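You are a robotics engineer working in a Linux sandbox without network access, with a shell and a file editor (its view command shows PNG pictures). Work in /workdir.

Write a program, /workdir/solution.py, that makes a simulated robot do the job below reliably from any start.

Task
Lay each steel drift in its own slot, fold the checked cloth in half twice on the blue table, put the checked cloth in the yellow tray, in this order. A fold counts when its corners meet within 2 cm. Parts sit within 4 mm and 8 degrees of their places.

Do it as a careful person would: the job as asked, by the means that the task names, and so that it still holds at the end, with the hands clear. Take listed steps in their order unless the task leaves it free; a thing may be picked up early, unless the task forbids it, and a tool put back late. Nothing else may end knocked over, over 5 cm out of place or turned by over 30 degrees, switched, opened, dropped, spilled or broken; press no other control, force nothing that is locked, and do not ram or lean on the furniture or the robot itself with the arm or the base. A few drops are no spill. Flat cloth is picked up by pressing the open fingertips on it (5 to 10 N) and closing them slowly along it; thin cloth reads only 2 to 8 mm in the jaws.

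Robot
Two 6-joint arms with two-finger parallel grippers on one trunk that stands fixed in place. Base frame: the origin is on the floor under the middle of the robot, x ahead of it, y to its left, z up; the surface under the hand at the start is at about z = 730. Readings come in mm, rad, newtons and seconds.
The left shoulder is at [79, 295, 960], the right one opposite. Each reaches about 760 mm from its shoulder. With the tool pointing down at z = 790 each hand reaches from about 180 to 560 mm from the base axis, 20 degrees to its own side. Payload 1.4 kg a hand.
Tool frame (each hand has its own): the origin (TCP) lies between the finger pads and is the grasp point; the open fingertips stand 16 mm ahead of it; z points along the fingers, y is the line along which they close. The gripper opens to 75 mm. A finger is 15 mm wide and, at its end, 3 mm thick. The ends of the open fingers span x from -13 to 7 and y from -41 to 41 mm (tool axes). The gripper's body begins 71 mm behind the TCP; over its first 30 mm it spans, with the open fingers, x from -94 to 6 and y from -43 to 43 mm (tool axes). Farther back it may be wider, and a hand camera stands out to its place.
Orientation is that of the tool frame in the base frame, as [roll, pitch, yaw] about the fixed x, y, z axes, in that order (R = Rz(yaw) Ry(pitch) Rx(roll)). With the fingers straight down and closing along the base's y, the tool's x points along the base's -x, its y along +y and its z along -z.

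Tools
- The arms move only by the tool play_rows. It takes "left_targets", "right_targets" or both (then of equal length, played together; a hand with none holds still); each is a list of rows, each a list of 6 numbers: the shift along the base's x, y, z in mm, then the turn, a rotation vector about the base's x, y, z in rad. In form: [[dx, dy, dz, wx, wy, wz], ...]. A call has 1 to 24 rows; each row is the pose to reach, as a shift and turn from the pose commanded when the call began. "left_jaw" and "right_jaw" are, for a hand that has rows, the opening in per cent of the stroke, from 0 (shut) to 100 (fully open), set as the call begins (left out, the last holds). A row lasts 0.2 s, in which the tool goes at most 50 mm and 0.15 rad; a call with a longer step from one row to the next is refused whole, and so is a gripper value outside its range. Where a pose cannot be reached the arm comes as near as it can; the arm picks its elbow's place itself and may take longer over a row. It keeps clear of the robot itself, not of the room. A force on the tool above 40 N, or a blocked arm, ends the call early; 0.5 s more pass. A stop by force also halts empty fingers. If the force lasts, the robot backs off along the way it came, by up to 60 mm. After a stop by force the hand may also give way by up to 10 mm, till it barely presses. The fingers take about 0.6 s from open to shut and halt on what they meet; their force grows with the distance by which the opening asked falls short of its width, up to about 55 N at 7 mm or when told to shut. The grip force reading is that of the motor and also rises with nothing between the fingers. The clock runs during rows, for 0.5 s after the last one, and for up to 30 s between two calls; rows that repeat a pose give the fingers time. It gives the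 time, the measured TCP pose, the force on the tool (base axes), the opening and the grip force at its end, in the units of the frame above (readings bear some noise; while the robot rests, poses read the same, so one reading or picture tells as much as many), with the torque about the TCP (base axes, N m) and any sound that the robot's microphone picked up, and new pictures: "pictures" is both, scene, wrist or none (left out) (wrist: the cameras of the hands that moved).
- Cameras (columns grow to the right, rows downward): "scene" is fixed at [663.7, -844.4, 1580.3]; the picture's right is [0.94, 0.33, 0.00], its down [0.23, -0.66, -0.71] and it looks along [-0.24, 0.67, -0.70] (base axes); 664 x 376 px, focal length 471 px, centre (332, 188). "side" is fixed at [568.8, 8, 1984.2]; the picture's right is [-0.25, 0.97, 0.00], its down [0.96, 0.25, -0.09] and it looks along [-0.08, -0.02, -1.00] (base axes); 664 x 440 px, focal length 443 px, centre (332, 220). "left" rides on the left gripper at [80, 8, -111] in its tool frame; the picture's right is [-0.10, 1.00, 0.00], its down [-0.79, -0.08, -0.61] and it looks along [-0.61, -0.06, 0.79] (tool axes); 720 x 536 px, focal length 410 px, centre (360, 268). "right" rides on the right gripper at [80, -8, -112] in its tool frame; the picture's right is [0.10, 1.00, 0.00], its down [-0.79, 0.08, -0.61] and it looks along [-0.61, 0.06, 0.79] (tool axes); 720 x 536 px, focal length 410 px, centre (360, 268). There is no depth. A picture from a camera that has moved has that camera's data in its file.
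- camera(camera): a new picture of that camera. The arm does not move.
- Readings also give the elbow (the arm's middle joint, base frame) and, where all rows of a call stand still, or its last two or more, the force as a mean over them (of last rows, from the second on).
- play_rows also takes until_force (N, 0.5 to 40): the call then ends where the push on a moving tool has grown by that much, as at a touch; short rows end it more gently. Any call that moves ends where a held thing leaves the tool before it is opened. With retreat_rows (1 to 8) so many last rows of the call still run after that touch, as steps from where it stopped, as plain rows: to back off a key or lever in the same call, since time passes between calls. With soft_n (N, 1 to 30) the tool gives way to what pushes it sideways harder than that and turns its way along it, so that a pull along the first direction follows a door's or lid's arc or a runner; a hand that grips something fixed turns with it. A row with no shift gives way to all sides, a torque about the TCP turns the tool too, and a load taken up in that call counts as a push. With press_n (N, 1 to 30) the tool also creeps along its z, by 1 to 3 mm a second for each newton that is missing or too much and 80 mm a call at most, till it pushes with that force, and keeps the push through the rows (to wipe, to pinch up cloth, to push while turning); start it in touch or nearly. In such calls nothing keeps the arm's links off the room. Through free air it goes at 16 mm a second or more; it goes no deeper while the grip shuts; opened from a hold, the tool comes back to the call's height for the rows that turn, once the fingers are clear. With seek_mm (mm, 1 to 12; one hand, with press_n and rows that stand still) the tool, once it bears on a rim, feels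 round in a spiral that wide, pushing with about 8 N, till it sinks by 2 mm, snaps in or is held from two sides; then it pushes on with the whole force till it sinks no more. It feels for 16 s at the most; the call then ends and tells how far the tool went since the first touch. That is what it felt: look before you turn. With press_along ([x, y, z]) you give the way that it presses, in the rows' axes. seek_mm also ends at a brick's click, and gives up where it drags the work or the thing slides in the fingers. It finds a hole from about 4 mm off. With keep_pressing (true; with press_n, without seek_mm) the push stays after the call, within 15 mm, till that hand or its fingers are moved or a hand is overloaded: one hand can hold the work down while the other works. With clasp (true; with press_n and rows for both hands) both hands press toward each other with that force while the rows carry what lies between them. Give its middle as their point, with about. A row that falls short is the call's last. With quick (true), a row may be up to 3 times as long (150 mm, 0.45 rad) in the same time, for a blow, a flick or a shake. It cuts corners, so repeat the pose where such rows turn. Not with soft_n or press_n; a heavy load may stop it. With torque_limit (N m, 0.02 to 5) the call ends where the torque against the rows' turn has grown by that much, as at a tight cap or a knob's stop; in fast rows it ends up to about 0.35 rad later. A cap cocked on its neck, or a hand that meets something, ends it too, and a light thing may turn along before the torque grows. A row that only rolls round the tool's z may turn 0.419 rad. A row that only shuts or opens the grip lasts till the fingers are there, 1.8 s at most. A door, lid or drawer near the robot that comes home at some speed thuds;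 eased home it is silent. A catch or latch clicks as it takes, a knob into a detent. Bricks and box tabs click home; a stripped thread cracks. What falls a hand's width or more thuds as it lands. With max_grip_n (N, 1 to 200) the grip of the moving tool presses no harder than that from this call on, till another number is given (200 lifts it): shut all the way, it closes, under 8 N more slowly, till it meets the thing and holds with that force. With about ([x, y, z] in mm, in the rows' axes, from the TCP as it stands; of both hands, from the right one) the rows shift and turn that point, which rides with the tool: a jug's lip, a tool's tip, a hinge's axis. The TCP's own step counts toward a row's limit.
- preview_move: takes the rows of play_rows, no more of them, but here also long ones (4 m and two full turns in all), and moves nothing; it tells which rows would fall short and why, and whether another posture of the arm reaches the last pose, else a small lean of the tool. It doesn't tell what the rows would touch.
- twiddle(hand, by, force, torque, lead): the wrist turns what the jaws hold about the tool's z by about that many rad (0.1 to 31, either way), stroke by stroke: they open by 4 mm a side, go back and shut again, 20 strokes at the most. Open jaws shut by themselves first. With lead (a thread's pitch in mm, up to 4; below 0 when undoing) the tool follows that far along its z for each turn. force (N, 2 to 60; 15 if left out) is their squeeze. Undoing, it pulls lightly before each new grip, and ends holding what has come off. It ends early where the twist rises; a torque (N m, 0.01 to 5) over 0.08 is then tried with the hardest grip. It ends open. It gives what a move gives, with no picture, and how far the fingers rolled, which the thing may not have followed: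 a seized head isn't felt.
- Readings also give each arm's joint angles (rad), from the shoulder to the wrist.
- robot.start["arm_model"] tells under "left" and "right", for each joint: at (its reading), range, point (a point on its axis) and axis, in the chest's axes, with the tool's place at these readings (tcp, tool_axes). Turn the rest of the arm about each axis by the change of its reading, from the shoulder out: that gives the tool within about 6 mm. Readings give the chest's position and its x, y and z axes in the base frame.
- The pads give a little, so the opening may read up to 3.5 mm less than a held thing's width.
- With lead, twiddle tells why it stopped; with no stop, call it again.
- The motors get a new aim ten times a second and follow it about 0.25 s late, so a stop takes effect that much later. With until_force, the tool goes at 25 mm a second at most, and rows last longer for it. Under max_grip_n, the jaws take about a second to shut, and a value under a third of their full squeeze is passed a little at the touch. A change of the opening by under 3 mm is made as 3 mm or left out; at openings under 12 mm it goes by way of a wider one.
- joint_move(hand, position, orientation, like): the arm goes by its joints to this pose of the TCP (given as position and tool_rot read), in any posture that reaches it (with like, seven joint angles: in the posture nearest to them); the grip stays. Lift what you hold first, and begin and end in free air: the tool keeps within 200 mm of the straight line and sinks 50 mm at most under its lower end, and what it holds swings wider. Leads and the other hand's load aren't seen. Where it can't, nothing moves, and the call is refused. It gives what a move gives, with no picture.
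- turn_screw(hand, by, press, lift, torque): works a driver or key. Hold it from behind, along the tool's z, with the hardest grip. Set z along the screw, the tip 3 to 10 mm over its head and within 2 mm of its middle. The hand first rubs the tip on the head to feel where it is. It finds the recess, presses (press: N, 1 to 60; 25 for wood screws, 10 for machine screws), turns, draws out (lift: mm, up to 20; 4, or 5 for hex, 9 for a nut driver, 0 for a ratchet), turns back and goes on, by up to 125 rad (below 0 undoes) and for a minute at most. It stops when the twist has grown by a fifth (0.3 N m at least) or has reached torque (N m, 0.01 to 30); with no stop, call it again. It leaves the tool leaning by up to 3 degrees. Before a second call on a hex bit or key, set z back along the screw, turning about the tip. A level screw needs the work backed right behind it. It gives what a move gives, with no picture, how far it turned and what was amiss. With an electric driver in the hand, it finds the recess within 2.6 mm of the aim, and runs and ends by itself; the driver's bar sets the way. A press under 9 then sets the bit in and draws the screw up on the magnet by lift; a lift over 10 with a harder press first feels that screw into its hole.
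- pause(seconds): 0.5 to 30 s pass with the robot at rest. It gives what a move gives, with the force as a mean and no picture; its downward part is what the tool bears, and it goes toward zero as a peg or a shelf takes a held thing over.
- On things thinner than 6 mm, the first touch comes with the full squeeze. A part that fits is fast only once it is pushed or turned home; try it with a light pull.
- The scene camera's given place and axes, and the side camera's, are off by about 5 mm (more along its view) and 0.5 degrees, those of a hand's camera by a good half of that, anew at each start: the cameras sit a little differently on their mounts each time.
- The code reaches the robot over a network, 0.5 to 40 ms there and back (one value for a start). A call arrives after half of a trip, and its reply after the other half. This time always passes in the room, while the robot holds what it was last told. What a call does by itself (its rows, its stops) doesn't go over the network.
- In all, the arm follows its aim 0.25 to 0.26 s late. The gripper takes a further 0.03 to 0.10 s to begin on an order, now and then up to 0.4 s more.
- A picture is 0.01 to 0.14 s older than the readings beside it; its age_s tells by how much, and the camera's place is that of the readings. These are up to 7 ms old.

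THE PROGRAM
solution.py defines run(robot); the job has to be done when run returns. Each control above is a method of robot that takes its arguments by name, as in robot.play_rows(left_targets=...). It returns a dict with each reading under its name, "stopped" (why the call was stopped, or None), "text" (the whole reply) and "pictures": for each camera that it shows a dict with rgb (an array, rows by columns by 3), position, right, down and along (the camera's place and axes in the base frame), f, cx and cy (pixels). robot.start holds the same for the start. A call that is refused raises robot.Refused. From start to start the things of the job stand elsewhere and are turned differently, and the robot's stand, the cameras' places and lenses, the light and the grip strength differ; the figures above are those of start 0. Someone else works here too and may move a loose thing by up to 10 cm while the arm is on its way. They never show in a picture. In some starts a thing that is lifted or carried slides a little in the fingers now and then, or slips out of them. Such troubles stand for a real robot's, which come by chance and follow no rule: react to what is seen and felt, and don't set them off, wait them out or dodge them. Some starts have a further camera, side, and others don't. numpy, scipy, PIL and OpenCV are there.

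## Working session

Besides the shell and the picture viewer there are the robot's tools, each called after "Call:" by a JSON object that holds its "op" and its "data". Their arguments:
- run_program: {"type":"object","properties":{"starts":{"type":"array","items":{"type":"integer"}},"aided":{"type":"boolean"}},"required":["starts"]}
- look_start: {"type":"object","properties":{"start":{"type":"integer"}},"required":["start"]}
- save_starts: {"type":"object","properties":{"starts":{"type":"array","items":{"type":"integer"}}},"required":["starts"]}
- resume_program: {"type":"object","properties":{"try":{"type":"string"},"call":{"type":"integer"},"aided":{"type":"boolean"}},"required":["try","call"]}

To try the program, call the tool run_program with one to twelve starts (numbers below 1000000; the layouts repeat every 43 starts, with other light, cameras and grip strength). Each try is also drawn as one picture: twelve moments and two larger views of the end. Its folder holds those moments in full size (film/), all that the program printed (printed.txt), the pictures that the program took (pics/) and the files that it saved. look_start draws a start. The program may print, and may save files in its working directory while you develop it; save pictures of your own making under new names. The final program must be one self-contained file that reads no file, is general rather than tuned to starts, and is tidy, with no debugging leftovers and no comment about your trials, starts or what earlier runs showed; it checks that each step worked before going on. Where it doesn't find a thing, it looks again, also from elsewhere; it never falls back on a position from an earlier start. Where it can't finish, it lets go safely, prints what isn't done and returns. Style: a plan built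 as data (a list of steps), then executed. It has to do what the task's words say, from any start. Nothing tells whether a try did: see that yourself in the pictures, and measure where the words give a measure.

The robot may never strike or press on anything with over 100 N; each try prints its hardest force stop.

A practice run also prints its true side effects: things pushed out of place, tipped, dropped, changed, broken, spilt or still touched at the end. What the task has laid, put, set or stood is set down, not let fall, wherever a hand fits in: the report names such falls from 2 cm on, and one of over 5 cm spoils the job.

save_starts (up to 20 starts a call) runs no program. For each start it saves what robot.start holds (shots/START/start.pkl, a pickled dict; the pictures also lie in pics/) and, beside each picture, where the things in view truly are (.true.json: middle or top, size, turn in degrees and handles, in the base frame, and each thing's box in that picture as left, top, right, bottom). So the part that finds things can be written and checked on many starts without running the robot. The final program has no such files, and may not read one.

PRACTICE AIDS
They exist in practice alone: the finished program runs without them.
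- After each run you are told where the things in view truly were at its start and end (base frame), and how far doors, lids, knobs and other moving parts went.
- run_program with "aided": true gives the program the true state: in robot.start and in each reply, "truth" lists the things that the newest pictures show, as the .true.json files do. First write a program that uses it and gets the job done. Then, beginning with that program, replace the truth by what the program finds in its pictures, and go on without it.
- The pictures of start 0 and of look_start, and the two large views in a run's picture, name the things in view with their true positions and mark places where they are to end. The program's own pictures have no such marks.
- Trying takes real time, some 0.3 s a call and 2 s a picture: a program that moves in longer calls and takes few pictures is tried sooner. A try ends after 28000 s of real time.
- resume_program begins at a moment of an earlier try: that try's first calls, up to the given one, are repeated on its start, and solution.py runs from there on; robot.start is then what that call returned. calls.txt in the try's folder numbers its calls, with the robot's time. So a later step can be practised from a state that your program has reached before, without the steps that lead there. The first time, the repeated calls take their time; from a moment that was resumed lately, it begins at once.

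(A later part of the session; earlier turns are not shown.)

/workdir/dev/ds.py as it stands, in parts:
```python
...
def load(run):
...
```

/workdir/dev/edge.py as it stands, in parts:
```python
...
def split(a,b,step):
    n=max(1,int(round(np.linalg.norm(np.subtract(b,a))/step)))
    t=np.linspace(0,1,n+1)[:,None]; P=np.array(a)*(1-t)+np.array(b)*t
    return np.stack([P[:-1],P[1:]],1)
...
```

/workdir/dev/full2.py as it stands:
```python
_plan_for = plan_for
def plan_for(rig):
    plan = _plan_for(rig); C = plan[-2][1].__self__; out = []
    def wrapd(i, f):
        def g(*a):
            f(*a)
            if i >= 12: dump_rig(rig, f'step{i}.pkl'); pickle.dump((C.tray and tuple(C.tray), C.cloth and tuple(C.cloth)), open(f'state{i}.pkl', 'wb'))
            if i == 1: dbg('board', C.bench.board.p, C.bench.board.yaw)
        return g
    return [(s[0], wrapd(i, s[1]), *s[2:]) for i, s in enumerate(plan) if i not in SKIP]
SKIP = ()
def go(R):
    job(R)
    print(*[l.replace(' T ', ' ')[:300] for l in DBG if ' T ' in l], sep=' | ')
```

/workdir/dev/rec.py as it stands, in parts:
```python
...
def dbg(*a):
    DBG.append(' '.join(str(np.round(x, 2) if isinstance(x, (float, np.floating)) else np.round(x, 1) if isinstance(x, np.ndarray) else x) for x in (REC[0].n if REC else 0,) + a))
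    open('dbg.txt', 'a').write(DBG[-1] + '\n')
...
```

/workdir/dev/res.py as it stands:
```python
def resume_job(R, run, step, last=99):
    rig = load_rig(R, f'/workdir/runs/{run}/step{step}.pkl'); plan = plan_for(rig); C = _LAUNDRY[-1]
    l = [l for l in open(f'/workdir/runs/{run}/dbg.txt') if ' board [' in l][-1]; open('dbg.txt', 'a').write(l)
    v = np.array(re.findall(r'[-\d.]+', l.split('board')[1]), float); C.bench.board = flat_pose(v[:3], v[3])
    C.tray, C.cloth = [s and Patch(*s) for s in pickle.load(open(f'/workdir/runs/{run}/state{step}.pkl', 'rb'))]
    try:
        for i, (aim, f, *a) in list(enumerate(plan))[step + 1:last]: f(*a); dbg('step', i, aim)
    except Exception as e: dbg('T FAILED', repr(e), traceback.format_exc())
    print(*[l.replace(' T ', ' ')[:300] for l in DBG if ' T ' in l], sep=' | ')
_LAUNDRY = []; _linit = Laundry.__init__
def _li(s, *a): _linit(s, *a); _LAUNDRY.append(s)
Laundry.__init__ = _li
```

Call:
{"op": "run_program", "data": {"starts": [301,302,304,305,306,307,308,310,312,314,315,317], "aided": true}}

```text
start 301: the program ran to its end; ended at 488 s after 284 calls; force stops 0; side effects: none; picture: runs/121_start301/film.png
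truly, at the start (base frame, mm): long drift middle [384.0, 187.0, 738.0], turned 103.0 degrees; medium drift middle [362.0, 377.0, 738.0], turned -97.0 degrees; short drift middle [303.0, 168.0, 738.0], turned 123.0 degrees; stubby drift middle [432.0, 330.0, 738.0], turned -136.0 degrees; tiny drift middle [458.0, 145.0, 738.0], turned -45.0 degrees; checked cloth middle [493.0, -95.0, 731.0], its own corners [[316.0, 38.0, 731.0], [361.0, -270.0, 731.0], [673.0, -228.0, 731.0], [628.0, 84.0, 731.0]], 100% lying open; blue table top [545.0, -15.0, 730.0], turned -90.0 degrees; yellow tray top [422.0, -390.0, 734.0], turned -96.0 degrees; yellow tray middle [422.0, -390.0, 745.0], turned -96.0 degrees
truly, at the end (base frame, mm): long drift middle [579.0, 335.0, 754.0], turned -180.0 degrees; medium drift middle [579.0, 288.0, 754.0], turned 180.0 degrees; short drift middle [579.0, 240.0, 754.0], turned -180.0 degrees; stubby drift middle [579.0, 191.0, 754.0], turned 180.0 degrees; tiny drift middle [579.0, 145.0, 754.0], turned 0.0 degrees; checked cloth middle [426.0, -384.0, 738.0], its own corners [[509.0, -315.0, 737.0], [501.0, -313.0, 742.0], [513.0, -345.0, 739.0], [510.0, -312.0, 735.0]], 28% lying open; blue table top [545.0, -15.0, 730.0], turned -90.0 degrees; yellow tray top [422.0, -390.0, 734.0], turned -96.0 degrees; yellow tray middle [422.0, -390.0, 745.0], turned -96.0 degrees
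The drifts lie in their slots, and the folded cloth lies in the tray.
174 scoop jaws 2.3 2.3 behind 0.0 | 188 fold1 L -2,1,2 R -1,2,4 top 8 | 197 fold1 L -1,2,2 R 2,1,4 top 8 | 212 scoop jaws 4.9 6.5 behind 0.0 | 227 fold2 0,2,2 0,7,6 -8,5,6 XY 9 ALL 11 top 18 | 242 fold2 -2,0,2 -7,0,6 -6,-7,6 XY 9 ALL 11 top 16 | 261 seen [453.2 -93.9] 0.64 [155.6  90.8] 0.57 off [ 30.1 293.5] | 263 end -2,1,2 -7,2,6 0,-24,5 XY 26 ALL 26 top 23 | 283 seen [ 422.4 -380.2] -0.12 [158.9 155.6] 1.01 off [-0.6  7.1] | 283 end -1,-3,2 -9,-1,7 3,-33,4 XY 34 ALL 34 top 27

start 302: the program ran to its end; ended at 535 s after 303 calls; force stops 0; side effects: none; picture: runs/121_start302/film.png
truly, at the start (base frame, mm): long drift middle [380.0, 444.0, 738.0], turned -85.0 degrees; medium drift middle [303.0, 175.0, 738.0], turned 106.0 degrees; short drift middle [384.0, 268.0, 738.0], turned -103.0 degrees; stubby drift middle [452.0, 263.0, 738.0], turned 90.0 degrees; tiny drift middle [380.0, 159.0, 738.0], turned 161.0 degrees; checked cloth middle [485.0, -35.0, 731.0], its own corners [[312.0, 103.0, 731.0], [350.0, -210.0, 731.0], [662.0, -173.0, 731.0], [625.0, 141.0, 731.0]], 100% lying open; blue table top [545.0, 35.0, 730.0], turned -90.0 degrees; yellow tray top [429.0, -353.0, 734.0], turned -86.0 degrees; yellow tray middle [429.0, -353.0, 745.0], turned -86.0 degrees
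truly, at the end (base frame, mm): long drift middle [579.0, 386.0, 754.0], turned -180.0 degrees; medium drift middle [579.0, 339.0, 754.0], turned 180.0 degrees; short drift middle [579.0, 289.0, 754.0], turned 0.0 degrees; stubby drift middle [579.0, 242.0, 754.0], turned 0.0 degrees; tiny drift middle [580.0, 195.0, 754.0], turned 177.0 degrees; checked cloth middle [438.0, -355.0, 738.0], its own corners [[509.0, -283.0, 737.0], [514.0, -278.0, 741.0], [516.0, -281.0, 741.0], [511.0, -284.0, 735.0]], 27% lying open; blue table top [545.0, 35.0, 730.0], turned -90.0 degrees; yellow tray top [429.0, -353.0, 734.0], turned -86.0 degrees; yellow tray middle [429.0, -353.0, 745.0], turned -86.0 degrees
  102  4 (left hand): the held thing left the tool; the commanded po
  142  8 (left hand): the held thing left the tool; the commanded po
The drifts lie in their slots, and the folded cloth lies in the tray.
215 scoop jaws 2.5 2.5 behind 0.0 | 229 fold1 L -5,3,5 R 0,4,5 top 9 | 238 fold1 L 1,5,5 R 4,1,4 top 8 | 253 scoop jaws 3.5 6.2 behind 0.0 | 267 fold2 2,4,2 8,3,8 4,-1,7 XY 8 ALL 11 top 24 | 282 fold2 -3,2,2 0,8,7 2,3,7 XY 8 ALL 10 top 24 | 302 seen [ 432.6 -357. ] 0.01 [161. 154.] 1.03 off [ 2.7 -1.3] | 302 end -2,1,2 3,6,6 5,3,6 XY 7 ALL 9 top 23

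start 304: the program ran to its end; ended at 582 s after 306 calls; force stops 0; side effects: none; picture: runs/121_start304/film.png
truly, at the start (base frame, mm): long drift middle [367.0, 248.0, 738.0], turned 93.0 degrees; medium drift middle [320.0, 302.0, 738.0], turned -84.0 degrees; short drift middle [415.0, 275.0, 738.0], turned -85.0 degrees; stubby drift middle [533.0, 467.0, 738.0], turned -60.0 degrees; tiny drift middle [438.0, 168.0, 738.0], turned -88.0 degrees; checked cloth middle [435.0, -31.0, 731.0], its own corners [[257.0, 101.0, 731.0], [307.0, -211.0, 731.0], [617.0, -162.0, 731.0], [568.0, 150.0, 731.0]], 100% lying open; blue table top [545.0, 35.0, 730.0], turned -90.0 degrees; yellow tray top [479.0, -329.0, 734.0], turned -90.0 degrees; yellow tray middle [479.0, -329.0, 745.0], turned -90.0 degrees
truly, at the end (base frame, mm): long drift middle [579.0, 385.0, 754.0], turned 0.0 degrees; medium drift middle [579.0, 338.0, 754.0], turned 0.0 degrees; short drift middle [579.0, 291.0, 754.0], turned 0.0 degrees; stubby drift middle [579.0, 242.0, 754.0], turned 179.0 degrees; tiny drift middle [579.0, 195.0, 754.0], turned 0.0 degrees; checked cloth middle [492.0, -334.0, 738.0], its own corners [[568.0, -263.0, 736.0], [569.0, -261.0, 743.0], [569.0, -264.0, 744.0], [570.0, -264.0, 735.0]], 27% lying open; blue table top [545.0, 35.0, 730.0], turned -90.0 degrees; yellow tray top [479.0, -329.0, 734.0], turned -90.0 degrees; yellow tray middle [479.0, -329.0, 745.0], turned -90.0 degrees
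The drifts lie in their slots, and the folded cloth lies in the tray.
218 scoop jaws 2.4 2.4 behind 0.0 | 231 fold1 L -2,1,1 R 0,6,7 top 8 | 240 fold1 L 0,3,1 R 6,2,7 top 8 | 255 scoop jaws 4.1 6.5 behind 0.0 | 270 fold2 2,3,1 4,3,4 -1,0,5 XY 5 ALL 6 top 26 | 285 fold2 -3,1,1 -2,5,4 -1,-1,5 XY 6 ALL 6 top 25 | 305 seen [ 488.  -334.3] -0.01 [160.  150.4] 1.02 off [ 6.  -4.3] | 305 end -2,1,1 -1,3,8 -1,0,9 XY 3 ALL 9 top 23

start 305: the program ran to its end; ended at 564 s after 294 calls; force stops 0; side effects: none; picture: runs/121_start305/film.png
truly, at the start (base frame, mm): long drift middle [403.0, 308.0, 738.0], turned -96.0 degrees; medium drift middle [344.0, 189.0, 738.0], turned 101.0 degrees; short drift middle [450.0, 251.0, 738.0], turned -94.0 degrees; stubby drift middle [485.0, 403.0, 738.0], turned 163.0 degrees; tiny drift middle [427.0, 147.0, 738.0], turned -100.0 degrees; checked cloth middle [515.0, -30.0, 731.0], its own corners [[333.0, 96.0, 731.0], [392.0, -214.0, 731.0], [700.0, -156.0, 731.0], [642.0, 154.0, 731.0]], 100% lying open; blue table top [595.0, 35.0, 730.0], turned -90.0 degrees; yellow tray top [560.0, -338.0, 734.0], turned -94.0 degrees; yellow tray middle [560.0, -338.0, 745.0], turned -94.0 degrees
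truly, at the end (base frame, mm): long drift middle [629.0, 385.0, 754.0], turned 0.0 degrees; medium drift middle [629.0, 338.0, 754.0], turned 179.0 degrees; short drift middle [629.0, 290.0, 754.0], turned 0.0 degrees; stubby drift middle [630.0, 241.0, 754.0], turned -178.0 degrees; tiny drift middle [629.0, 195.0, 754.0], turned 0.0 degrees; checked cloth middle [563.0, -348.0, 738.0], its own corners [[646.0, -286.0, 736.0], [649.0, -284.0, 739.0], [651.0, -290.0, 741.0], [648.0, -288.0, 735.0]], 27% lying open; blue table top [595.0, 35.0, 730.0], turned -90.0 degrees; yellow tray top [560.0, -338.0, 734.0], turned -94.0 degrees; yellow tray middle [560.0, -338.0, 745.0], turned -94.0 degrees
The drifts lie in their slots, and the folded cloth lies in the tray.
183 scoop jaws 2.5 2.9 behind 0.0 | 197 fold1 L -5,2,3 R 0,3,6 top 8 | 206 fold1 L 0,4,2 R 3,1,6 top 8 | 219 scoop jaws 6.1 5.0 behind 0.0 | 222 fold1 L 0,3,1 R 4,2,10 top 15 | 230 fold1 L 0,2,1 R 4,1,8 top 12 | 243 scoop jaws 4.3 6.5 behind 0.0 | 258 fold2 0,2,2 4,4,7 -2,-2,8 XY 8 ALL 9 top 19 | 273 fold2 -2,0,2 -3,4,7 2,-3,8 XY 8 ALL 8 top 18 | 293 seen [ 558.6 -341.8] -0.13 [160.2 146.6] 1.02 off [-2.6 -5.1] | 293 end -2,2,1 1,4,4 3,-2,6 XY 6 ALL 8 top 25

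start 306: the program ran to its end; ended at 589 s after 351 calls; force stops 0; side effects: none; picture: runs/121_start306/film.png
truly, at the start (base frame, mm): long drift middle [357.0, 360.0, 738.0], turned 7.0 degrees; medium drift middle [267.0, 261.0, 738.0], turned 80.0 degrees; short drift middle [380.0, 292.0, 738.0], turned -157.0 degrees; stubby drift middle [299.0, 101.0, 738.0], turned -42.0 degrees; tiny drift middle [431.0, 172.0, 738.0], turned 55.0 degrees; checked cloth middle [520.0, -92.0, 731.0], its own corners [[348.0, 48.0, 731.0], [382.0, -263.0, 731.0], [695.0, -231.0, 731.0], [661.0, 82.0, 731.0]], 100% lying open; blue table top [545.0, -15.0, 730.0], turned -90.0 degrees; yellow tray top [504.0, -377.0, 734.0], turned -92.0 degrees; yellow tray middle [504.0, -377.0, 745.0], turned -92.0 degrees
truly, at the end (base frame, mm): long drift middle [579.0, 336.0, 754.0], turned 0.0 degrees; medium drift middle [579.0, 289.0, 754.0], turned 0.0 degrees; short drift middle [579.0, 240.0, 754.0], turned 180.0 degrees; stubby drift middle [579.0, 192.0, 754.0], turned 0.0 degrees; tiny drift middle [579.0, 144.0, 754.0], turned 0.0 degrees; checked cloth middle [506.0, -383.0, 738.0], its own corners [[581.0, -309.0, 736.0], [578.0, -308.0, 740.0], [579.0, -312.0, 740.0], [583.0, -311.0, 735.0]], 26% lying open; blue table top [545.0, -15.0, 730.0], turned -90.0 degrees; yellow tray top [504.0, -377.0, 734.0], turned -92.0 degrees; yellow tray middle [504.0, -377.0, 745.0], turned -92.0 degrees
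The drifts lie in their slots, and the folded cloth lies in the tray.
261 scoop jaws 2.2 3.1 behind 0.0 | 275 fold1 L -3,2,1 R 2,2,6 top 9 | 284 fold1 L 0,4,1 R 3,-1,6 top 8 | 299 scoop jaws 6.2 6.2 behind 0.0 | 313 fold2 1,3,1 1,6,6 -3,6,7 XY 6 ALL 9 top 19 | 328 fold2 -4,2,1 -6,3,6 -8,-1,7 XY 8 ALL 10 top 18 | 350 seen [ 501.  -381.3] 0.04 [154.9 150.7] 1.03 off [-2.  -5.3] | 350 end -2,2,1 -5,3,5 -4,-1,5 XY 5 ALL 7 top 24

start 307: the program ran to its end; ended at 524 s after 292 calls; force stops 0; side effects: none; picture: runs/121_start307/film.png
truly, at the start (base frame, mm): long drift middle [272.0, 142.0, 738.0], turned 101.0 degrees; medium drift middle [303.0, 372.0, 738.0], turned 98.0 degrees; short drift middle [369.0, 146.0, 738.0], turned 103.0 degrees; stubby drift middle [476.0, 326.0, 738.0], turned -89.0 degrees; tiny drift middle [366.0, 306.0, 738.0], turned 103.0 degrees; checked cloth middle [485.0, -85.0, 731.0], its own corners [[312.0, 53.0, 731.0], [350.0, -260.0, 731.0], [662.0, -223.0, 731.0], [624.0, 91.0, 731.0]], 100% lying open; blue table top [545.0, -15.0, 730.0], turned -90.0 degrees; yellow tray top [534.0, -403.0, 734.0], turned -94.0 degrees
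truly, at the end (base frame, mm): long drift middle [579.0, 337.0, 754.0], turned 180.0 degrees; medium drift middle [579.0, 287.0, 754.0], turned 0.0 degrees; short drift middle [579.0, 240.0, 754.0], turned 180.0 degrees; stubby drift middle [579.0, 192.0, 754.0], turned 0.0 degrees; tiny drift middle [579.0, 144.0, 754.0], turned 0.0 degrees; checked cloth middle [524.0, -412.0, 738.0], its own corners [[599.0, -340.0, 737.0], [602.0, -340.0, 741.0], [604.0, -346.0, 741.0], [603.0, -344.0, 735.0]], 27% lying open; blue table top [545.0, -15.0, 730.0], turned -90.0 degrees; yellow tray top [534.0, -403.0, 734.0], turned -94.0 degrees; yellow tray middle [534.0, -403.0, 745.0], turned -94.0 degrees
truly, parts that move: second tool chest drawer slides from 0 (shut) to 375 (open) mm: 0 at the start, 0 to 0 on the way, 0 at the end; third tool chest drawer slides from 0 (shut) to 375 (open) mm: 0 at the start, 0 to 0 on the way, 0 at the end; top tool chest drawer slides from 0 (shut) to 375 (open) mm: 0 at the start, 0 to 0 on the way, 0 at the end
  65  4 (left hand): the held thing left the tool; the commanded po
  275  1 (right hand): the force on the tool changed by as much as w
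  277  2 (right hand): the force on the tool changed by as much as w
The drifts lie in their slots, and the folded cloth lies in the tray.
201 scoop jaws 2.2 2.4 behind 0.0 | 214 fold1 L -6,2,3 R 0,5,5 top 10 | 223 fold1 L 1,5,2 R 5,1,5 top 9 | 238 scoop jaws 4.0 6.5 behind 0.0 | 252 fold2 1,5,2 3,2,6 -3,-2,6 XY 8 ALL 9 top 17 | 267 fold2 -5,2,2 -1,3,6 2,-4,6 XY 9 ALL 10 top 16 | 289 seen [ 522.5 -412.8] -0.03 [158.4 150.2] 1.02 off [-15.3  -7.9] | 289 end -4,4,2 -1,4,6 1,-2,6 XY 7 ALL 8 top 24

start 308: the program ran to its end; ended at 460 s after 263 calls; force stops 0; side effects: none; picture: runs/121_start308/film.png
truly, at the start (base frame, mm): long drift middle [369.0, 307.0, 738.0], turned -93.0 degrees; medium drift middle [327.0, 388.0, 738.0], turned 93.0 degrees; short drift middle [294.0, 167.0, 738.0], turned -71.0 degrees; stubby drift middle [411.0, 354.0, 738.0], turned 89.0 degrees; tiny drift middle [372.0, 166.0, 738.0], turned 68.0 degrees; checked cloth middle [448.0, -38.0, 731.0], its own corners [[283.0, 110.0, 731.0], [303.0, -205.0, 731.0], [616.0, -186.0, 731.0], [598.0, 129.0, 731.0]], 100% lying open; blue table top [545.0, 35.0, 730.0], turned -90.0 degrees; yellow tray top [461.0, -355.0, 734.0], turned -92.0 degrees; yellow tray middle [461.0, -355.0, 745.0], turned -92.0 degrees
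truly, at the end (base frame, mm): long drift middle [579.0, 385.0, 754.0], turned 0.0 degrees; medium drift middle [579.0, 338.0, 754.0], turned 1.0 degrees; short drift middle [579.0, 290.0, 754.0], turned 0.0 degrees; stubby drift middle [579.0, 242.0, 754.0], turned 0.0 degrees; tiny drift middle [579.0, 195.0, 754.0], turned 0.0 degrees; checked cloth middle [460.0, -348.0, 738.0], its own corners [[530.0, -271.0, 736.0], [530.0, -270.0, 744.0], [532.0, -272.0, 744.0], [533.0, -275.0, 735.0]], 27% lying open; blue table top [545.0, 35.0, 730.0], turned -90.0 degrees; yellow tray top [461.0, -355.0, 734.0], turned -92.0 degrees; yellow tray middle [461.0, -355.0, 745.0], turned -92.0 degrees
truly, parts that move: second tool chest drawer slides from 0 (shut) to 375 (open) mm: 0 at the start, 0 to 0 on the way, 0 at the end; top tool chest drawer slides from 0 (shut) to 375 (open) mm: 0 at the start, 0 to 0 on the way, 0 at the end
The drifts lie in their slots, and the folded cloth lies in the tray.
173 scoop jaws 3.1 2.5 behind 0.0 | 186 fold1 L -5,4,2 R 0,7,8 top 9 | 195 fold1 L 2,6,2 R 6,3,7 top 8 | 210 scoop jaws 3.9 6.2 behind 0.0 | 225 fold2 3,4,1 4,5,4 -1,2,7 XY 6 ALL 7 top 24 | 240 fold2 -4,3,1 -5,5,3 -3,-1,7 XY 7 ALL 7 top 24 | 262 seen [ 455.2 -351.3] 0.04 [157.2 153.8] 1.02 off [-4.9  5. ] | 262 end -3,4,1 -3,5,9 -1,3,9 XY 5 ALL 10 top 23

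start 310: the program ran to its end; ended at 499 s after 285 calls; force stops 0; side effects: none; picture: runs/121_start310/film.png
truly, at the start (base frame, mm): long drift middle [384.0, 300.0, 738.0], turned -101.0 degrees; medium drift middle [305.0, 194.0, 738.0], turned -117.0 degrees; short drift middle [472.0, 433.0, 738.0], turned -145.0 degrees; stubby drift middle [292.0, 394.0, 738.0], turned -49.0 degrees; tiny drift middle [446.0, 224.0, 738.0], turned -64.0 degrees; checked cloth middle [485.0, -35.0, 731.0], its own corners [[312.0, 103.0, 731.0], [350.0, -210.0, 731.0], [662.0, -173.0, 731.0], [625.0, 141.0, 731.0]], 100% lying open; blue table top [545.0, 35.0, 730.0], turned -90.0 degrees; yellow tray top [568.0, -346.0, 734.0], turned -90.0 degrees
truly, at the end (base frame, mm): long drift middle [579.0, 385.0, 754.0], turned 0.0 degrees; medium drift middle [579.0, 338.0, 754.0], turned 0.0 degrees; short drift middle [579.0, 289.0, 754.0], turned -179.0 degrees; stubby drift middle [579.0, 241.0, 754.0], turned 0.0 degrees; tiny drift middle [579.0, 193.0, 754.0], turned 0.0 degrees; checked cloth middle [564.0, -353.0, 738.0], its own corners [[637.0, -277.0, 736.0], [638.0, -277.0, 740.0], [639.0, -280.0, 741.0], [639.0, -281.0, 735.0]], 27% lying open; blue table top [545.0, 35.0, 730.0], turned -90.0 degrees; yellow tray top [568.0, -346.0, 734.0], turned -90.0 degrees; yellow tray middle [568.0, -346.0, 745.0], turned -90.0 degrees
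The drifts lie in their slots, and the folded cloth lies in the tray.
196 scoop jaws 2.4 2.4 behind 0.0 | 209 fold1 L -4,2,1 R 1,6,4 top 9 | 218 fold1 L 1,3,1 R 6,1,4 top 9 | 232 scoop jaws 6.5 7.2 behind 0.0 | 247 fold2 2,3,1 3,2,4 -2,2,6 XY 5 ALL 6 top 19 | 262 fold2 -2,3,1 -1,3,4 -2,-2,6 XY 5 ALL 7 top 19 | 284 seen [ 554.6 -348.5] 0.0 [156.6 147.1] 1.02 off [-9.4 -4.5] | 284 end -2,4,1 -1,4,5 0,1,6 XY 4 ALL 6 top 24

start 312: the program ran to its end; ended at 515 s after 287 calls; force stops 0; side effects: none; picture: runs/121_start312/film.png
truly, at the start (base frame, mm): long drift middle [429.0, 419.0, 738.0], turned -94.0 degrees; medium drift middle [361.0, 310.0, 738.0], turned 107.0 degrees; short drift middle [448.0, 202.0, 738.0], turned 75.0 degrees; stubby drift middle [481.0, 326.0, 738.0], turned 73.0 degrees; tiny drift middle [517.0, 159.0, 738.0], turned 100.0 degrees; checked cloth middle [546.0, -40.0, 731.0], its own corners [[370.0, 95.0, 731.0], [414.0, -217.0, 731.0], [725.0, -175.0, 731.0], [683.0, 138.0, 731.0]], 100% lying open; blue table top [595.0, 35.0, 730.0], turned -90.0 degrees; yellow tray top [542.0, -329.0, 734.0], turned -87.0 degrees; yellow tray middle [542.0, -329.0, 745.0], turned -87.0 degrees
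truly, at the end (base frame, mm): long drift middle [629.0, 386.0, 754.0], turned -179.0 degrees; medium drift middle [629.0, 337.0, 754.0], turned 0.0 degrees; short drift middle [629.0, 291.0, 754.0], turned 0.0 degrees; stubby drift middle [629.0, 243.0, 754.0], turned 0.0 degrees; tiny drift middle [630.0, 195.0, 754.0], turned 180.0 degrees; checked cloth middle [546.0, -337.0, 738.0], its own corners [[620.0, -266.0, 736.0], [622.0, -264.0, 741.0], [623.0, -267.0, 742.0], [624.0, -268.0, 735.0]], 26% lying open; blue table top [595.0, 35.0, 730.0], turned -90.0 degrees; yellow tray top [542.0, -329.0, 734.0], turned -87.0 degrees; yellow tray middle [542.0, -329.0, 745.0], turned -87.0 degrees
  101  14 (left hand): the held thing left the tool; the commanded p
The drifts lie in their slots, and the folded cloth lies in the tray.
198 scoop jaws 2.3 2.3 behind 0.0 | 212 fold1 L -6,4,3 R -1,3,5 top 11 | 221 fold1 L 2,6,2 R 3,1,5 top 10 | 235 scoop jaws 4.3 6.3 behind 0.0 | 249 fold2 1,6,2 3,4,5 -2,2,6 XY 6 ALL 7 top 23 | 264 fold2 -5,3,2 -3,4,4 -2,-1,6 XY 5 ALL 6 top 24 | 286 seen [ 536.8 -335.3] -0.03 [158.2 147.6] 1.03 off [-1.9 -4.7] | 286 end -4,2,1 -2,4,6 -1,1,7 XY 4 ALL 7 top 23

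start 314: the program ran to its end; ended at 555 s after 325 calls; force stops 0; side effects: none; picture: runs/121_start314/film.png
truly, at the start (base frame, mm): long drift middle [405.0, 260.0, 738.0], turned -92.0 degrees; medium drift middle [345.0, 279.0, 738.0], turned 89.0 degrees; short drift middle [493.0, 305.0, 738.0], turned 147.0 degrees; stubby drift middle [517.0, 441.0, 738.0], turned -161.0 degrees; tiny drift middle [435.0, 131.0, 738.0], turned -5.0 degrees; checked cloth middle [535.0, -35.0, 731.0], its own corners [[362.0, 103.0, 731.0], [400.0, -210.0, 731.0], [712.0, -173.0, 731.0], [674.0, 141.0, 731.0]], 100% lying open; blue table top [595.0, 35.0, 730.0], turned -90.0 degrees; yellow tray top [587.0, -355.0, 734.0], turned -87.0 degrees
truly, at the end (base frame, mm): long drift middle [629.0, 387.0, 754.0], turned 0.0 degrees; medium drift middle [629.0, 338.0, 754.0], turned 0.0 degrees; short drift middle [629.0, 290.0, 754.0], turned 180.0 degrees; stubby drift middle [629.0, 242.0, 754.0], turned -180.0 degrees; tiny drift middle [628.0, 195.0, 754.0], turned 0.0 degrees; checked cloth middle [578.0, -341.0, 738.0], its own corners [[651.0, -259.0, 737.0], [645.0, -258.0, 742.0], [661.0, -300.0, 740.0], [654.0, -262.0, 735.0]], 29% lying open; blue table top [595.0, 35.0, 730.0], turned -90.0 degrees; yellow tray top [587.0, -355.0, 734.0], turned -87.0 degrees; yellow tray middle [587.0, -355.0, 745.0], turned -87.0 degrees
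truly, parts that move: second tool chest drawer slides from 0 (shut) to 375 (open) mm: 0 at the start, 0 to 0 on the way, 0 at the end; third tool chest drawer slides from 0 (shut) to 375 (open) mm: 0 at the start, 0 to 0 on the way, 0 at the end; top tool chest drawer slides from 0 (shut) to 375 (open) mm: 0 at the start, 0 to 0 on the way, 0 at the end
  292  1 (right hand): the force on the tool changed by as much as w
The drifts lie in their slots, and the folded cloth lies in the tray.
178 scoop jaws 2.6 2.6 behind 0.0 | 192 fold1 L -5,2,2 R -1,6,7 top 9 | 201 fold1 L 1,5,2 R 5,2,7 top 9 | 216 scoop jaws 3.8 5.4 behind 0.0 | 231 fold2 2,5,2 2,3,5 -4,0,6 XY 7 ALL 8 top 19 | 246 fold2 -4,3,2 -3,3,5 -1,-4,5 XY 7 ALL 8 top 19 | 264 seen off None | 266 end -4,3,2 -2,2,5 -1,-4,5 XY 7 ALL 8 top 19 | 283 seen off None | 285 end -3,4,2 -3,2,7 5,-28,5 XY 32 ALL 33 top 24 | 304 seen off None | 308 end -3,4,2 -3,2,7 5,-28,5 XY 32 ALL 33 top 24 | 324 seen [ 575.2 -338.1] -0.06 [159.  164.4] 1.01 off [-12.7  15. ] | 324 end -3,3,2 -9,4,7 7,-38,5 XY 44 ALL 44 top 26

start 315: the program ran to its end; ended at 494 s after 293 calls; force stops 0; side effects: none; picture: runs/121_start315/film.png
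truly, at the start (base frame, mm): long drift middle [292.0, 326.0, 738.0], turned -84.0 degrees; medium drift middle [240.0, 157.0, 738.0], turned -91.0 degrees; short drift middle [402.0, 254.0, 738.0], turned -83.0 degrees; stubby drift middle [400.0, 408.0, 738.0], turned 25.0 degrees; tiny drift middle [241.0, 299.0, 738.0], turned 101.0 degrees; checked cloth middle [441.0, -49.0, 731.0], its own corners [[266.0, 87.0, 731.0], [308.0, -225.0, 731.0], [619.0, -184.0, 731.0], [579.0, 128.0, 731.0]], 100% lying open; blue table top [495.0, 35.0, 730.0], turned -90.0 degrees; yellow tray top [374.0, -344.0, 734.0], turned -95.0 degrees; yellow tray middle [374.0, -344.0, 745.0], turned -95.0 degrees
truly, at the end (base frame, mm): long drift middle [529.0, 386.0, 754.0], turned 0.0 degrees; medium drift middle [529.0, 338.0, 754.0], turned 0.0 degrees; short drift middle [529.0, 290.0, 754.0], turned 0.0 degrees; stubby drift middle [529.0, 241.0, 754.0], turned 0.0 degrees; tiny drift middle [529.0, 194.0, 754.0], turned 0.0 degrees; checked cloth middle [369.0, -338.0, 739.0], its own corners [[440.0, -268.0, 736.0], [445.0, -255.0, 739.0], [448.0, -272.0, 748.0], [442.0, -270.0, 735.0]], 27% lying open; blue table top [495.0, 35.0, 730.0], turned -90.0 degrees; yellow tray top [374.0, -344.0, 734.0], turned -95.0 degrees; yellow tray middle [374.0, -344.0, 745.0], turned -95.0 degrees
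The drifts lie in their slots, and the folded cloth lies in the tray.
196 scoop jaws 2.4 2.4 behind 0.0 | 210 fold1 L -3,3,1 R 4,10,9 top 10 | 219 fold1 L 1,3,1 R 8,0,9 top 10 | 234 scoop jaws 4.3 6.1 behind 0.0 | 241 dragged 11.34 | 255 fold2 0,3,1 12,2,5 -15,-21,10 XY 35 ALL 35 top 27 | 270 fold2 -2,3,1 5,12,5 10,-20,11 XY 32 ALL 32 top 27 | 292 seen [ 360.5 -334.4] -0.01 [159.1 146.3] 1.01 off [-10.   10.5] | 292 end -2,2,1 3,15,4 6,-2,13 XY 17 ALL 19 top 27

start 317: the program ran to its end; ended at 562 s after 316 calls; force stops 0; side effects: none; picture: runs/121_start317/film.png
truly, at the start (base frame, mm): long drift middle [410.0, 280.0, 738.0], turned -90.0 degrees; medium drift middle [341.0, 244.0, 738.0], turned 125.0 degrees; short drift middle [388.0, 392.0, 738.0], turned -170.0 degrees; stubby drift middle [509.0, 379.0, 738.0], turned -103.0 degrees; tiny drift middle [445.0, 150.0, 738.0], turned -92.0 degrees; checked cloth middle [505.0, -25.0, 731.0], its own corners [[325.0, 105.0, 731.0], [379.0, -206.0, 731.0], [688.0, -154.0, 731.0], [636.0, 157.0, 731.0]], 100% lying open; blue table top [595.0, 35.0, 730.0], turned -90.0 degrees; yellow tray top [614.0, -318.0, 734.0], turned -90.0 degrees
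truly, at the end (base frame, mm): long drift middle [629.0, 385.0, 754.0], turned 0.0 degrees; medium drift middle [629.0, 339.0, 754.0], turned -180.0 degrees; short drift middle [629.0, 290.0, 754.0], turned -180.0 degrees; stubby drift middle [629.0, 242.0, 754.0], turned -180.0 degrees; tiny drift middle [629.0, 195.0, 754.0], turned 0.0 degrees; checked cloth middle [603.0, -309.0, 738.0], its own corners [[674.0, -225.0, 736.0], [668.0, -224.0, 742.0], [688.0, -269.0, 740.0], [678.0, -228.0, 735.0]], 29% lying open; blue table top [595.0, 35.0, 730.0], turned -90.0 degrees; yellow tray top [617.0, -310.0, 734.0], turned -94.0 degrees
  267  1 (right hand): the force on the tool changed by as much as w
The drifts lie in their slots, and the folded cloth lies in the tray.
176 scoop jaws 2.7 2.7 behind 0.0 | 189 fold1 L -4,3,4 R 2,4,4 top 7 | 198 fold1 L 1,5,3 R 3,-1,4 top 7 | 213 scoop jaws 3.8 6.5 behind 0.0 | 227 fold2 2,4,1 2,6,8 -4,3,10 XY 6 ALL 11 top 27 | 242 fold2 -4,3,1 -5,3,8 -4,-4,10 XY 7 ALL 11 top 27 | 259 seen off None | 261 end -4,3,1 -5,3,8 -3,-6,9 XY 9 ALL 12 top 27 | 278 seen off None | 282 end -4,2,1 -5,2,8 -3,-6,8 XY 8 ALL 10 top 27 | 298 seen off None | 300 end -3,3,1 -4,3,8 -2,-7,7 XY 10 ALL 11 top 27 | 315 seen [ 597.2 -303.3] -0.02 [159.4 160.3] 1.0 off [-12.8  10.7] | 315 end -4,3,1 -10,4,7 10,-41,5 XY 49 ALL 49 top 33
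```

```bash
cd /workdir && for s in 301 314 317; do echo == $s; awk '/step 14/{f=1} f' runs/121_start$s/dbg.txt | cut -c1-220 | grep -v "^[0-9]* aim" | head -40; done; cat dev/full.py | head -90
```

```text
== 301
229 step 14 fold the cloth again
236 tray [ 423.  -387.3] -0.1 [222. 222.] 1.36
242 T fold2 -2,0,2 -7,0,6 -6,-7,6 XY 9 ALL 11 top 16
244 cloth [415.4 -63. ] -0.02 [157.4 158.4] 1.03
244 step 15 turn the folded cloth to the tray
257 t shut 502,29,2 497,30,7 500,13,4 504,29,0 jaws 61.9 1.9
261 T seen [453.2 -93.9] 0.64 [155.6  90.8] 0.57 off [ 30.1 293.5]
263 cloth [418.5 -33.7] -0.1 [156.  154.3] 1.02
263 T end -2,1,2 -7,2,6 0,-24,5 XY 26 ALL 26 top 23
276 t shut 507,50,2 502,51,7 508,25,5 509,49,0 jaws 61.9 2.3
277 t lifted 503,23,2 497,25,7 504,-4,5 505,22,0 jaws 61.9 2.3
279 t laid 509,-315,6 501,-313,11 513,-345,8 510,-312,4 jaws 61.9 2.3
283 T seen [ 422.4 -380.2] -0.12 [158.9 155.6] 1.01 off [-0.6  7.1]
283 T end -1,-3,2 -9,-1,7 3,-33,4 XY 34 ALL 34 top 27
283 step 16 put the cloth in the tray
284 step 17 take the hands clear
== 314
233 step 14 fold the cloth again
240 tray [ 587.9 -353.1] 0.06 [222. 222.] 1.12
246 T fold2 -4,3,2 -3,3,5 -1,-4,5 XY 7 ALL 8 top 19
248 cloth [436.9 -25.6] -0.01 [158.1 164.7] 1.01
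248 step 15 turn the folded cloth to the tray
260 t shut 517,64,2 519,63,5 520,57,5 521,61,0 jaws 62.4 0.0
264 T seen off None
266 cloth [436.9  -0.4] -0.08 [156.9 162.2] 1.02
266 T end -4,3,2 -2,2,5 -1,-4,5 XY 7 ALL 8 top 19
279 t shut 526,92,2 526,90,7 532,60,5 529,88,0 jaws 62.4 1.6
283 T seen off None
285 cloth [442.4  37.9] -0.18 [160.8 152.9] 1.02
285 T end -3,4,2 -3,2,7 5,-28,5 XY 32 ALL 33 top 24
292 odd stopped in row 1 (right hand): the force on the tool changed by as much as was asked; the commanded pose now l
298 t shut 532,116,2 532,115,7 540,85,5 535,113,0 jaws 62.4 0.0
304 T seen off None
308 cloth [446.1  42.5] -0.2 [160.4 155.7] 1.01
308 T end -3,4,2 -3,2,7 5,-28,5 XY 32 ALL 33 top 24
318 t lifted 530,86,2 529,85,7 527,49,5 533,82,0 jaws 62.4 2.2
320 t laid 651,-259,6 644,-258,12 658,-301,9 654,-262,4 jaws 62.4 2.2
324 T seen [ 575.2 -338.1] -0.06 [159.  164.4] 1.01 off [-12.7  15. ]
324 T end -3,3,2 -9,4,7 7,-38,5 XY 44 ALL 44 top 26
324 step 16 put the cloth in the tray
325 step 17 take the hands clear
== 317
229 step 14 fold the cloth again
236 tray [ 610. -314.] 0.0 [222. 222.] 1.39
242 T fold2 -4,3,1 -5,3,8 -4,-4,10 XY 7 ALL 11 top 27
244 cloth [435.1  13.1] -0.01 [156.3 160.3] 1.02
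244 step 15 turn the folded cloth to the tray
255 t shut 512,98,1 511,98,9 513,90,10 516,95,0 jaws 61.8 0.0
259 T seen off None
261 cloth [435.2 -20.5] -0.01 [155.9 160.8] 1.02
261 T end -4,3,1 -5,3,8 -3,-6,9 XY 9 ALL 12 top 27
267 odd stopped in row 1 (right hand): the force on the tool changed by as much as was asked; the commanded pose now l
272 t shut 515,65,1 514,65,9 516,56,8 518,62,0 jaws 61.8 0.0
278 T seen off None
282 cloth [435.  -31.1] -0.01 [155.3 159.6] 1.01
282 T end -4,2,1 -5,2,8 -3,-6,8 XY 8 ALL 10 top 27
294 t shut 514,41,1 513,41,8 514,32,8 517,38,0 jaws 61.8 0.0
298 T seen off None
300 cloth [427.7 -59.5] -0.05 [155.3 158.7] 1.02
300 T end -3,3,1 -4,3,8 -2,-7,7 XY 10 ALL 11 top 27
309 t lifted 502,-4,1 498,-4,10 504,-33,5 505,-6,0 jaws 61.8 1.9
311 t laid 674,-226,5 668,-224,11 686,-270,9 678,-228,4 jaws 61.8 1.9
315 T seen [ 597.2 -303.3] -0.02 [159.4 160.3] 1.0 off [-12.8  10.7]
315 T end -4,3,1 -10,4,7 10,-41,5 XY 49 ALL 49 top 33
315 step 16 put the cloth in the tray
316 step 17 take the hands clear
import traceback
job = run
```

```bash
cd /workdir && cat dev/rec.py dev/full2.py dev/res.py | head -120; for r in runs/1[12]*_start*; do a=$(grep -h " t shut" $r/dbg.txt 2>/dev/null | awk '{printf "%s ", $NF}'); b=$(grep -h " T end" $r/dbg.txt 2>/dev/null | tail -1 | awk '{print $8}'); [ -n "$a" ] && echo -n "${r:5:3}_${r:14}: $a-> $b | "; done
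```

```text
import pickle, time
np.set_printoptions(suppress=True, precision=2, linewidth=200)
class Rec:
    def __init__(s, robot):
        s.r = robot; s.start = robot.start; s.Refused = robot.Refused; s.log = [('start', {}, robot.start)]; s.truth = {}; s.note(robot.start)
    def note(s, o):
        for t in o.get('truth') or []: s.truth[t['name']] = t
        s.last = o
    def __getattr__(s, name):
        def f(**k):
            o = getattr(s.r, name)(**k); s.log.append((name, k, o)); s.note(o)
            odd = o.get('stopped') or ('REACH' if 'out of reach' in o['text'] and 'out of reach' not in s.log[-2][2]['text'] else None)
            if odd:
                dbg('odd', odd[:110]); s.odd = vars(s).get('odd', 0) + 1
                if s.odd < 4: print(' ', len(s.log) - 1, odd.replace('stopped in row', '')[:62])
            return o
        return f
    def save(s): pickle.dump(s.log, open('log.pkl', 'wb'))
    @property
    def n(s): return len(s.log) - 1
DEG = np.array([1, 1, 1, 57.3, 57.3, 57.3])
import os
def dump_rig(rig, name='rig.pkl'):
    def enc(o):
        if isinstance(o, Pose): return ('Pose', o.p, o.R)
        if isinstance(o, (list, tuple)): return [enc(x) for x in o]
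        return o
    pickle.dump([{k: enc(v) for k, v in vars(o).items()} for o in rig.arms + [rig.table]], open(name, 'wb'))
def load_rig(R, path):
    def dec(o):
        if isinstance(o, tuple): return Pose(*o[1:])
        if isinstance(o, list): return [dec(x) for x in o]
        return o
    objs = [object.__new__(c) for c in (Arm, Arm, Table)]
    for o, d in zip(objs, pickle.load(open(path, 'rb'))): vars(o).update({k: dec(v) for k, v in d.items()})
    for o in objs[:2]: o.aim_known = getattr(o, 'aim_known', True)
    rig = object.__new__(Rig); rig.robot = R; rig.left, rig.right = rig.arms = objs[:2]; rig.table = objs[2]; rig.pictures = {}
    return rig
def ticket(name):
    for i in range(1000):
        try: os.mkdir(f'/workdir/dev/tickets/{name}_{i}'); return i
        except FileExistsError: pass
def run(robot):
    R = Rec(robot)
    try: go(R)
    finally: R.save()
DBG = []
def dbg(*a):
    DBG.append(' '.join(str(np.round(x, 2) if isinstance(x, (float, np.floating)) else np.round(x, 1) if isinstance(x, np.ndarray) else x) for x in (REC[0].n if REC else 0,) + a))
    open('dbg.txt', 'a').write(DBG[-1] + '\n')
REC = []
def run(robot):
    R = Rec(robot); REC.append(R)
    try: go(R)
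    finally: R.save()

def truth(tag, rig, pictures='both'):
    R = REC[0]
    if not R.truth: return
    rig.stay(rig.arms, 1, pictures=pictures); t = R.truth['checked cloth']; c = np.array(t['own_corners'])
    dbg('T', tag, ' '.join(','.join(str(int(v)) for v in p) for p in np.r_[c[:1] - [0, 0, 731], c[1:] - at(c[0], 731)]), 'top', t.get('top_z'), 'pairs', int(norm(c[0] - c[3])), int(norm(c[1] - c[2])), 'all', int(norm(c[:, None] - c).max()), 'jaws', *[a.opening for a in rig.arms])
def resume(R, run, name):
    rig = load_rig(R, f'/workdir/runs/{run}/{name}.pkl'); l = [l for l in open(f'/workdir/runs/{run}/dbg.txt') if ' board ' in l][0]
    v = np.array(re.findall(r'[-\d.]+', l.split('board')[1]), float); R.truth.setdefault('x', 0)
    open('dbg.txt', 'a').write(l); return rig, Laundry(rig, flat_pose(v[:3], v[3]))
def corners(rig, N, t):
    rig.stay(rig.arms, 1, pictures='scene'); c = np.array(REC[0].truth['checked cloth']['own_corners']) - at(N, 731)
    return (c @ rot(UP * t)).round().astype(int)
def catch_up(rig, run, first, last):
    log = pickle.load(open(f'/workdir/runs/{run}/log.pkl', 'rb'))
    for n, k, o in log[first + 1:last + 1]:
        if n != 'play_rows': continue
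        for a in rig.arms:
            a.take(o)
            if a.name + '_targets' in k: a.aim = a.read if o['stopped'] or 'out of reach' in o['text'] else a.aim.moved(np.array(k[a.name + '_targets'][-1]))

def which(R, pattern):
    import glob
    for d in sorted(glob.glob(f'/workdir/runs/{pattern}')):
        log = pickle.load(open(d + '/log.pkl', 'rb'))
        if any(abs(o.get('time_s', -9) - R.start['time_s']) < .3 and norm(np.subtract(o.get('right_position', 0), R.start['right_position'])) < .6 for _, _, o in log): return d.split('/')[-1]

def truth(tag, rig, pictures='both'):
    R = REC[0]
    if not R.truth: return
    rig.stay(rig.arms, 1, pictures=pictures); t = R.truth['checked cloth']; c = np.array(t['own_corners'])
    rel = lambda v: ','.join(str(int(x)) for x in v); worst = int(norm(c[:, None] - c).max())
    if tag in ('fold1', 'hanging'): dbg('T', tag, 'L', rel(c[3] - c[0]), 'R', rel(c[2] - c[1]), 'top', int(t['top_z'] - 730), 'jaws', *[a.opening for a in rig.arms])
    elif tag in ('fold2', 'end'): dbg('T', tag, *[rel((c[i] - c[1])[:2]) for i in (2, 3, 0)], 'ALL', worst, 'top', int(t['top_z'] - 730))
    else: dbg('t', tag, *[rel(p - [0, 0, 731]) for p in c], 'jaws', *[a.opening for a in rig.arms])
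def cloth_job(rig, C, first=0, last=3):
    import traceback
    try:
        for i, (step, tag) in list(enumerate(((C.first_fold, 'fold1'), (C.second_fold, 'fold2'), (C.put_away, 'end'))))[first:last]:
            step(); rig.park(*rig.arms); truth(tag, rig); dump_rig(rig, f'rig{i + 3}.pkl')
    except Exception as e: dbg('T', 'FAILED', repr(e)); open('dbg.txt', 'a').write(traceback.format_exc())
    print(*[l for l in DBG if ' T ' in l], sep='\n')

def truth(tag, rig, pictures=None):
    R = REC[0]
    if not R.truth: return
    if pictures and tag != 'landed': rig.stay(rig.arms, 1, pictures=pictures)
    t = R.truth['checked cloth']; c = np.array(t['own_corners'])
    rel = lambda v: ','.join(str(int(x)) for x in v); worst = int(norm(c[:, None] - c).max())

    if tag == 'fold1': dbg('T', tag, 'L', rel(c[0] - c[3]), 'R', rel(c[1] - c[2]), 'top', int(t['top_z'] - 730))
    elif tag in ('fold2', 'end'): dbg('T', tag, *[rel(c[i] - c[3]) for i in (0, 1, 2)], 'XY', int(norm((c[:, None] - c)[..., :2]).max()), 'ALL', worst, 'top', int(t['top_z'] - 730))
    else: dbg('t', tag, *[rel(p - [0, 0, 731]) for p in c], 'jaws', *[a.opening for a in rig.arms])

def cloth_job(rig, C, first=0, last=6):
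    import traceback
    try:
        for i, step in list(enumerate((C.square_up, C.first_fold, C.turn_strip, C.second_fold, C.turn_packet, C.put_away)))[first:last]:
            step(); rig.park(*rig.arms); dump_rig(rig, f'step{i + 1}.pkl'); dbg('step', i + 1, 'tray', *(C.tray or ()))
    except Exception as e: dbg('T', 'FAILED', repr(e)); open('dbg.txt', 'a').write(traceback.format_exc())
    print(*[l.replace(' T ', ' ') for l in DBG if ' T ' in l], sep=' | ')
_plan_for = plan_for
def plan_for(rig):
119_270: 3.8 -> 7 | 119_281: 3.1 -> 10 | 120_260: 3.5 -> 8 | 120_266: 3.4 -> 16 | 120_268: 3.3 -> 8 | 120_273: 4.1 -> 7 | 120_275: 2.7 -> 8 | 120_277: 3.5 -> 7 | 120_291: 4.0 -> 9 | 120_295: 2.0 3.7 -> 6 | 120_298: 3.4 -> 8 | 121_301: 1.9 2.3 -> 34 | 121_302: 4.0 -> 7 | 121_304: 3.7 -> 3 | 121_305: 4.7 -> 6 | 121_306: 4.3 -> 5 | 121_307: 4.0 -> 7 | 121_308: 3.6 -> 5 | 121_310: 4.3 -> 4 | 121_312: 3.6 -> 4 | 121_314: 0.0 1.6 0.0 -> 44 | 121_315: 2.7 -> 17 | 121_317: 0.0 0.0 0.0 -> 49 | 
```

```bash
cd /workdir && ls runs/121_start301/ runs/121_start301/pics | tail -30 | tr '\n' ' '; sed -n 240,265p runs/121_start301/calls.txt | cut -c1-200; diff dev/src_ctx15/65_fold.py src/65_fold.py | grep -n "take_fold" ; diff <(sed -n '/def take_fold/,/def pinch_fold/p' dev/src_ctx15/65_fold.py) <(sed -n '/def take_fold/,/def pinch_fold/p' src/65_fold.py)
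```

```text
245_right.json 245_right.png 247_left.json 247_left.png 247_right.json 247_right.png 249_left.json 249_left.png 249_right.json 249_right.png 253_left.json 253_left.png 253_right.json 253_right.png 263_scene.json 263_scene.png 265_scene.json 265_scene.png 267_right.json 267_right.png 270_scene.json 270_scene.png 278_scene.json 278_scene.png 296_right.json 296_right.png 298_scene.json 298_scene.png 319_right.json 319_right.png 240 413.1 s play_rows
241 414.6 s play_rows
242 416.8 s play_rows
243 419.6 s play_rows
244 419.6 s camera
245 423.4 s play_rows
246 425.8 s play_rows
247 426.7 s play_rows
248 427.7 s play_rows
249 429.2 s play_rows
250 430.4 s play_rows
251 431.4 s play_rows
252 432.5 s play_rows
253 433.5 s play_rows
254 434.6 s play_rows
255 435.6 s play_rows
256 437.1 s play_rows
257 438.3 s play_rows
258 439.6 s play_rows
259 442.4 s play_rows
260 445.1 s play_rows
261 445.8 s play_rows
262 449.0 s play_rows
263 449.0 s camera
264 452.8 s play_rows
265 455.2 s play_rows
122:<     def take_fold(self, packet):
127:>     def take_fold(self, packet, least):
161:<         for take in (self.take_fold, self.pinch_fold) * 3:
163:>         for take, least in [(self.take_fold, 2.0)] * 2 + [(self.take_fold, 1.0), (self.pinch_fold, 1.0)] * 2:
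1,4c1,4
<     def take_fold(self, packet):
<         """Push one finger under the fold that faces the tray, close on it and lift it."""
<         rig, arm = self.rig, self.rig.right
<         way, lean, span = {arm: side_track(packet, 1)}, 0.96, LAST_FOLD.span
---
>     def take_fold(self, packet, least):
>         """Slip one finger under the fold that faces the tray, and lift the fold if the jaws read more than least."""
>         rig, arm, track = self.rig, self.rig.right, side_track(packet, 1)
>         way, lean, span = {arm: track}, 0.96, LAST_FOLD.span
5a6,9
> 
>         def lower_tip():
>             return min(arm.pose([TIP + [0, side * (span / 2 + 2.4), 0] for side in (-1, 1)]), key=lambda tip: tip[2])
> 
9,10c13,19
<         rig.press(self.poses(way, ahead - 20, rise, lean, True), -2 * UP)
<         self.go(way, (ahead - 18, rise + 2, lean, True), (ahead + 18, rise + 2, lean, True), pace=8, hold=2)
---
>         rig.press(self.poses(way, ahead - 22, rise, lean, True), -2 * UP)
>         level = lower_tip()[2] + 1.3
>         self.go(way, (ahead - 16, rise + 2, lean, True), hold=1)
>         for along in (-9, -2, 5, 12, 19):
>             tip = lower_tip()
>             step = toward(track.way) * ((track.point(along) - tip[:2]) @ toward(track.way))
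>             rig.play({arm: [arm.aim.shifted(at(step, 0.8 * (level - tip[2])))] * 2}, until_force=12)
14a24,27
>         if arm.opening <= least:
>             rig.stay([arm], 3, jaw=16)
>             self.go(way, (-25, 12, lean, True), (-45, 25, lean, True), (-45, 70, 0.8, True), pace=12)
>             return False
16a30
>         return arm.opening > 1
18c32
<     def pinch_fold(self, packet):
---
>     def pinch_fold(self, packet, least):
```

```bash
cd /workdir && cat > dev/tk.py <<'E'
import sys,pickle,re,numpy as np
from scipy.spatial.transform import Rotation as Ro
np.set_printoptions(suppress=True,precision=1,linewidth=200)
for r in sys.argv[1:]:
    d='runs/'+r.replace('_','_start'); log=pickle.load(open(d+'/log.pkl','rb'))
    L=open(d+'/dbg.txt').read().split('\n')
    n=[int(l.split()[0]) for l in L if ' t shut' in l][0]
    print('==',r,[l for l in L if ' cloth [' in l and int(l.split()[0])<n][-1])
    for i in range(n-11,n+1):
        nm,k,o=log[i]
        R=Ro.from_euler('xyz',o['right_tool_rot']).as_matrix(); p=np.array(o['right_position']); w=o['right_gripper_width']
        tips=[p+R@[0,s*(w/2+2.4),16] for s in(-1,1)]; lo=min(tips,key=lambda t:t[2])
        t=[t for t in o.get('truth',[]) or [] if t['name']=='checked cloth']
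        print(i,lo,np.array(o['right_ft_force']),w,(np.array(t[0]['own_corners'])[[3,2],:2].ravel(),np.array(t[0]['middle'])) if t else '')
E
python3 dev/tk.py 121_301 121_314 121_317 121_302 121_310 | sed 's/array//g'
```

```text
== 121_301 244 cloth [415.4 -63. ] -0.02 [157.4 158.4] 1.03Traceback (most recent call last):
  File "/workdir/dev/tk.py", line 14, in <module>
    print(i,lo,np.array(o['right_ft_force']),w,(np.array(t[0]['own_corners'])[[3,2],:2].ravel(),np.array(t[0]['middle'])) if t else '')
                                                                                                         ~~~~^^^^^^^^^^
KeyError: 'middle'
```

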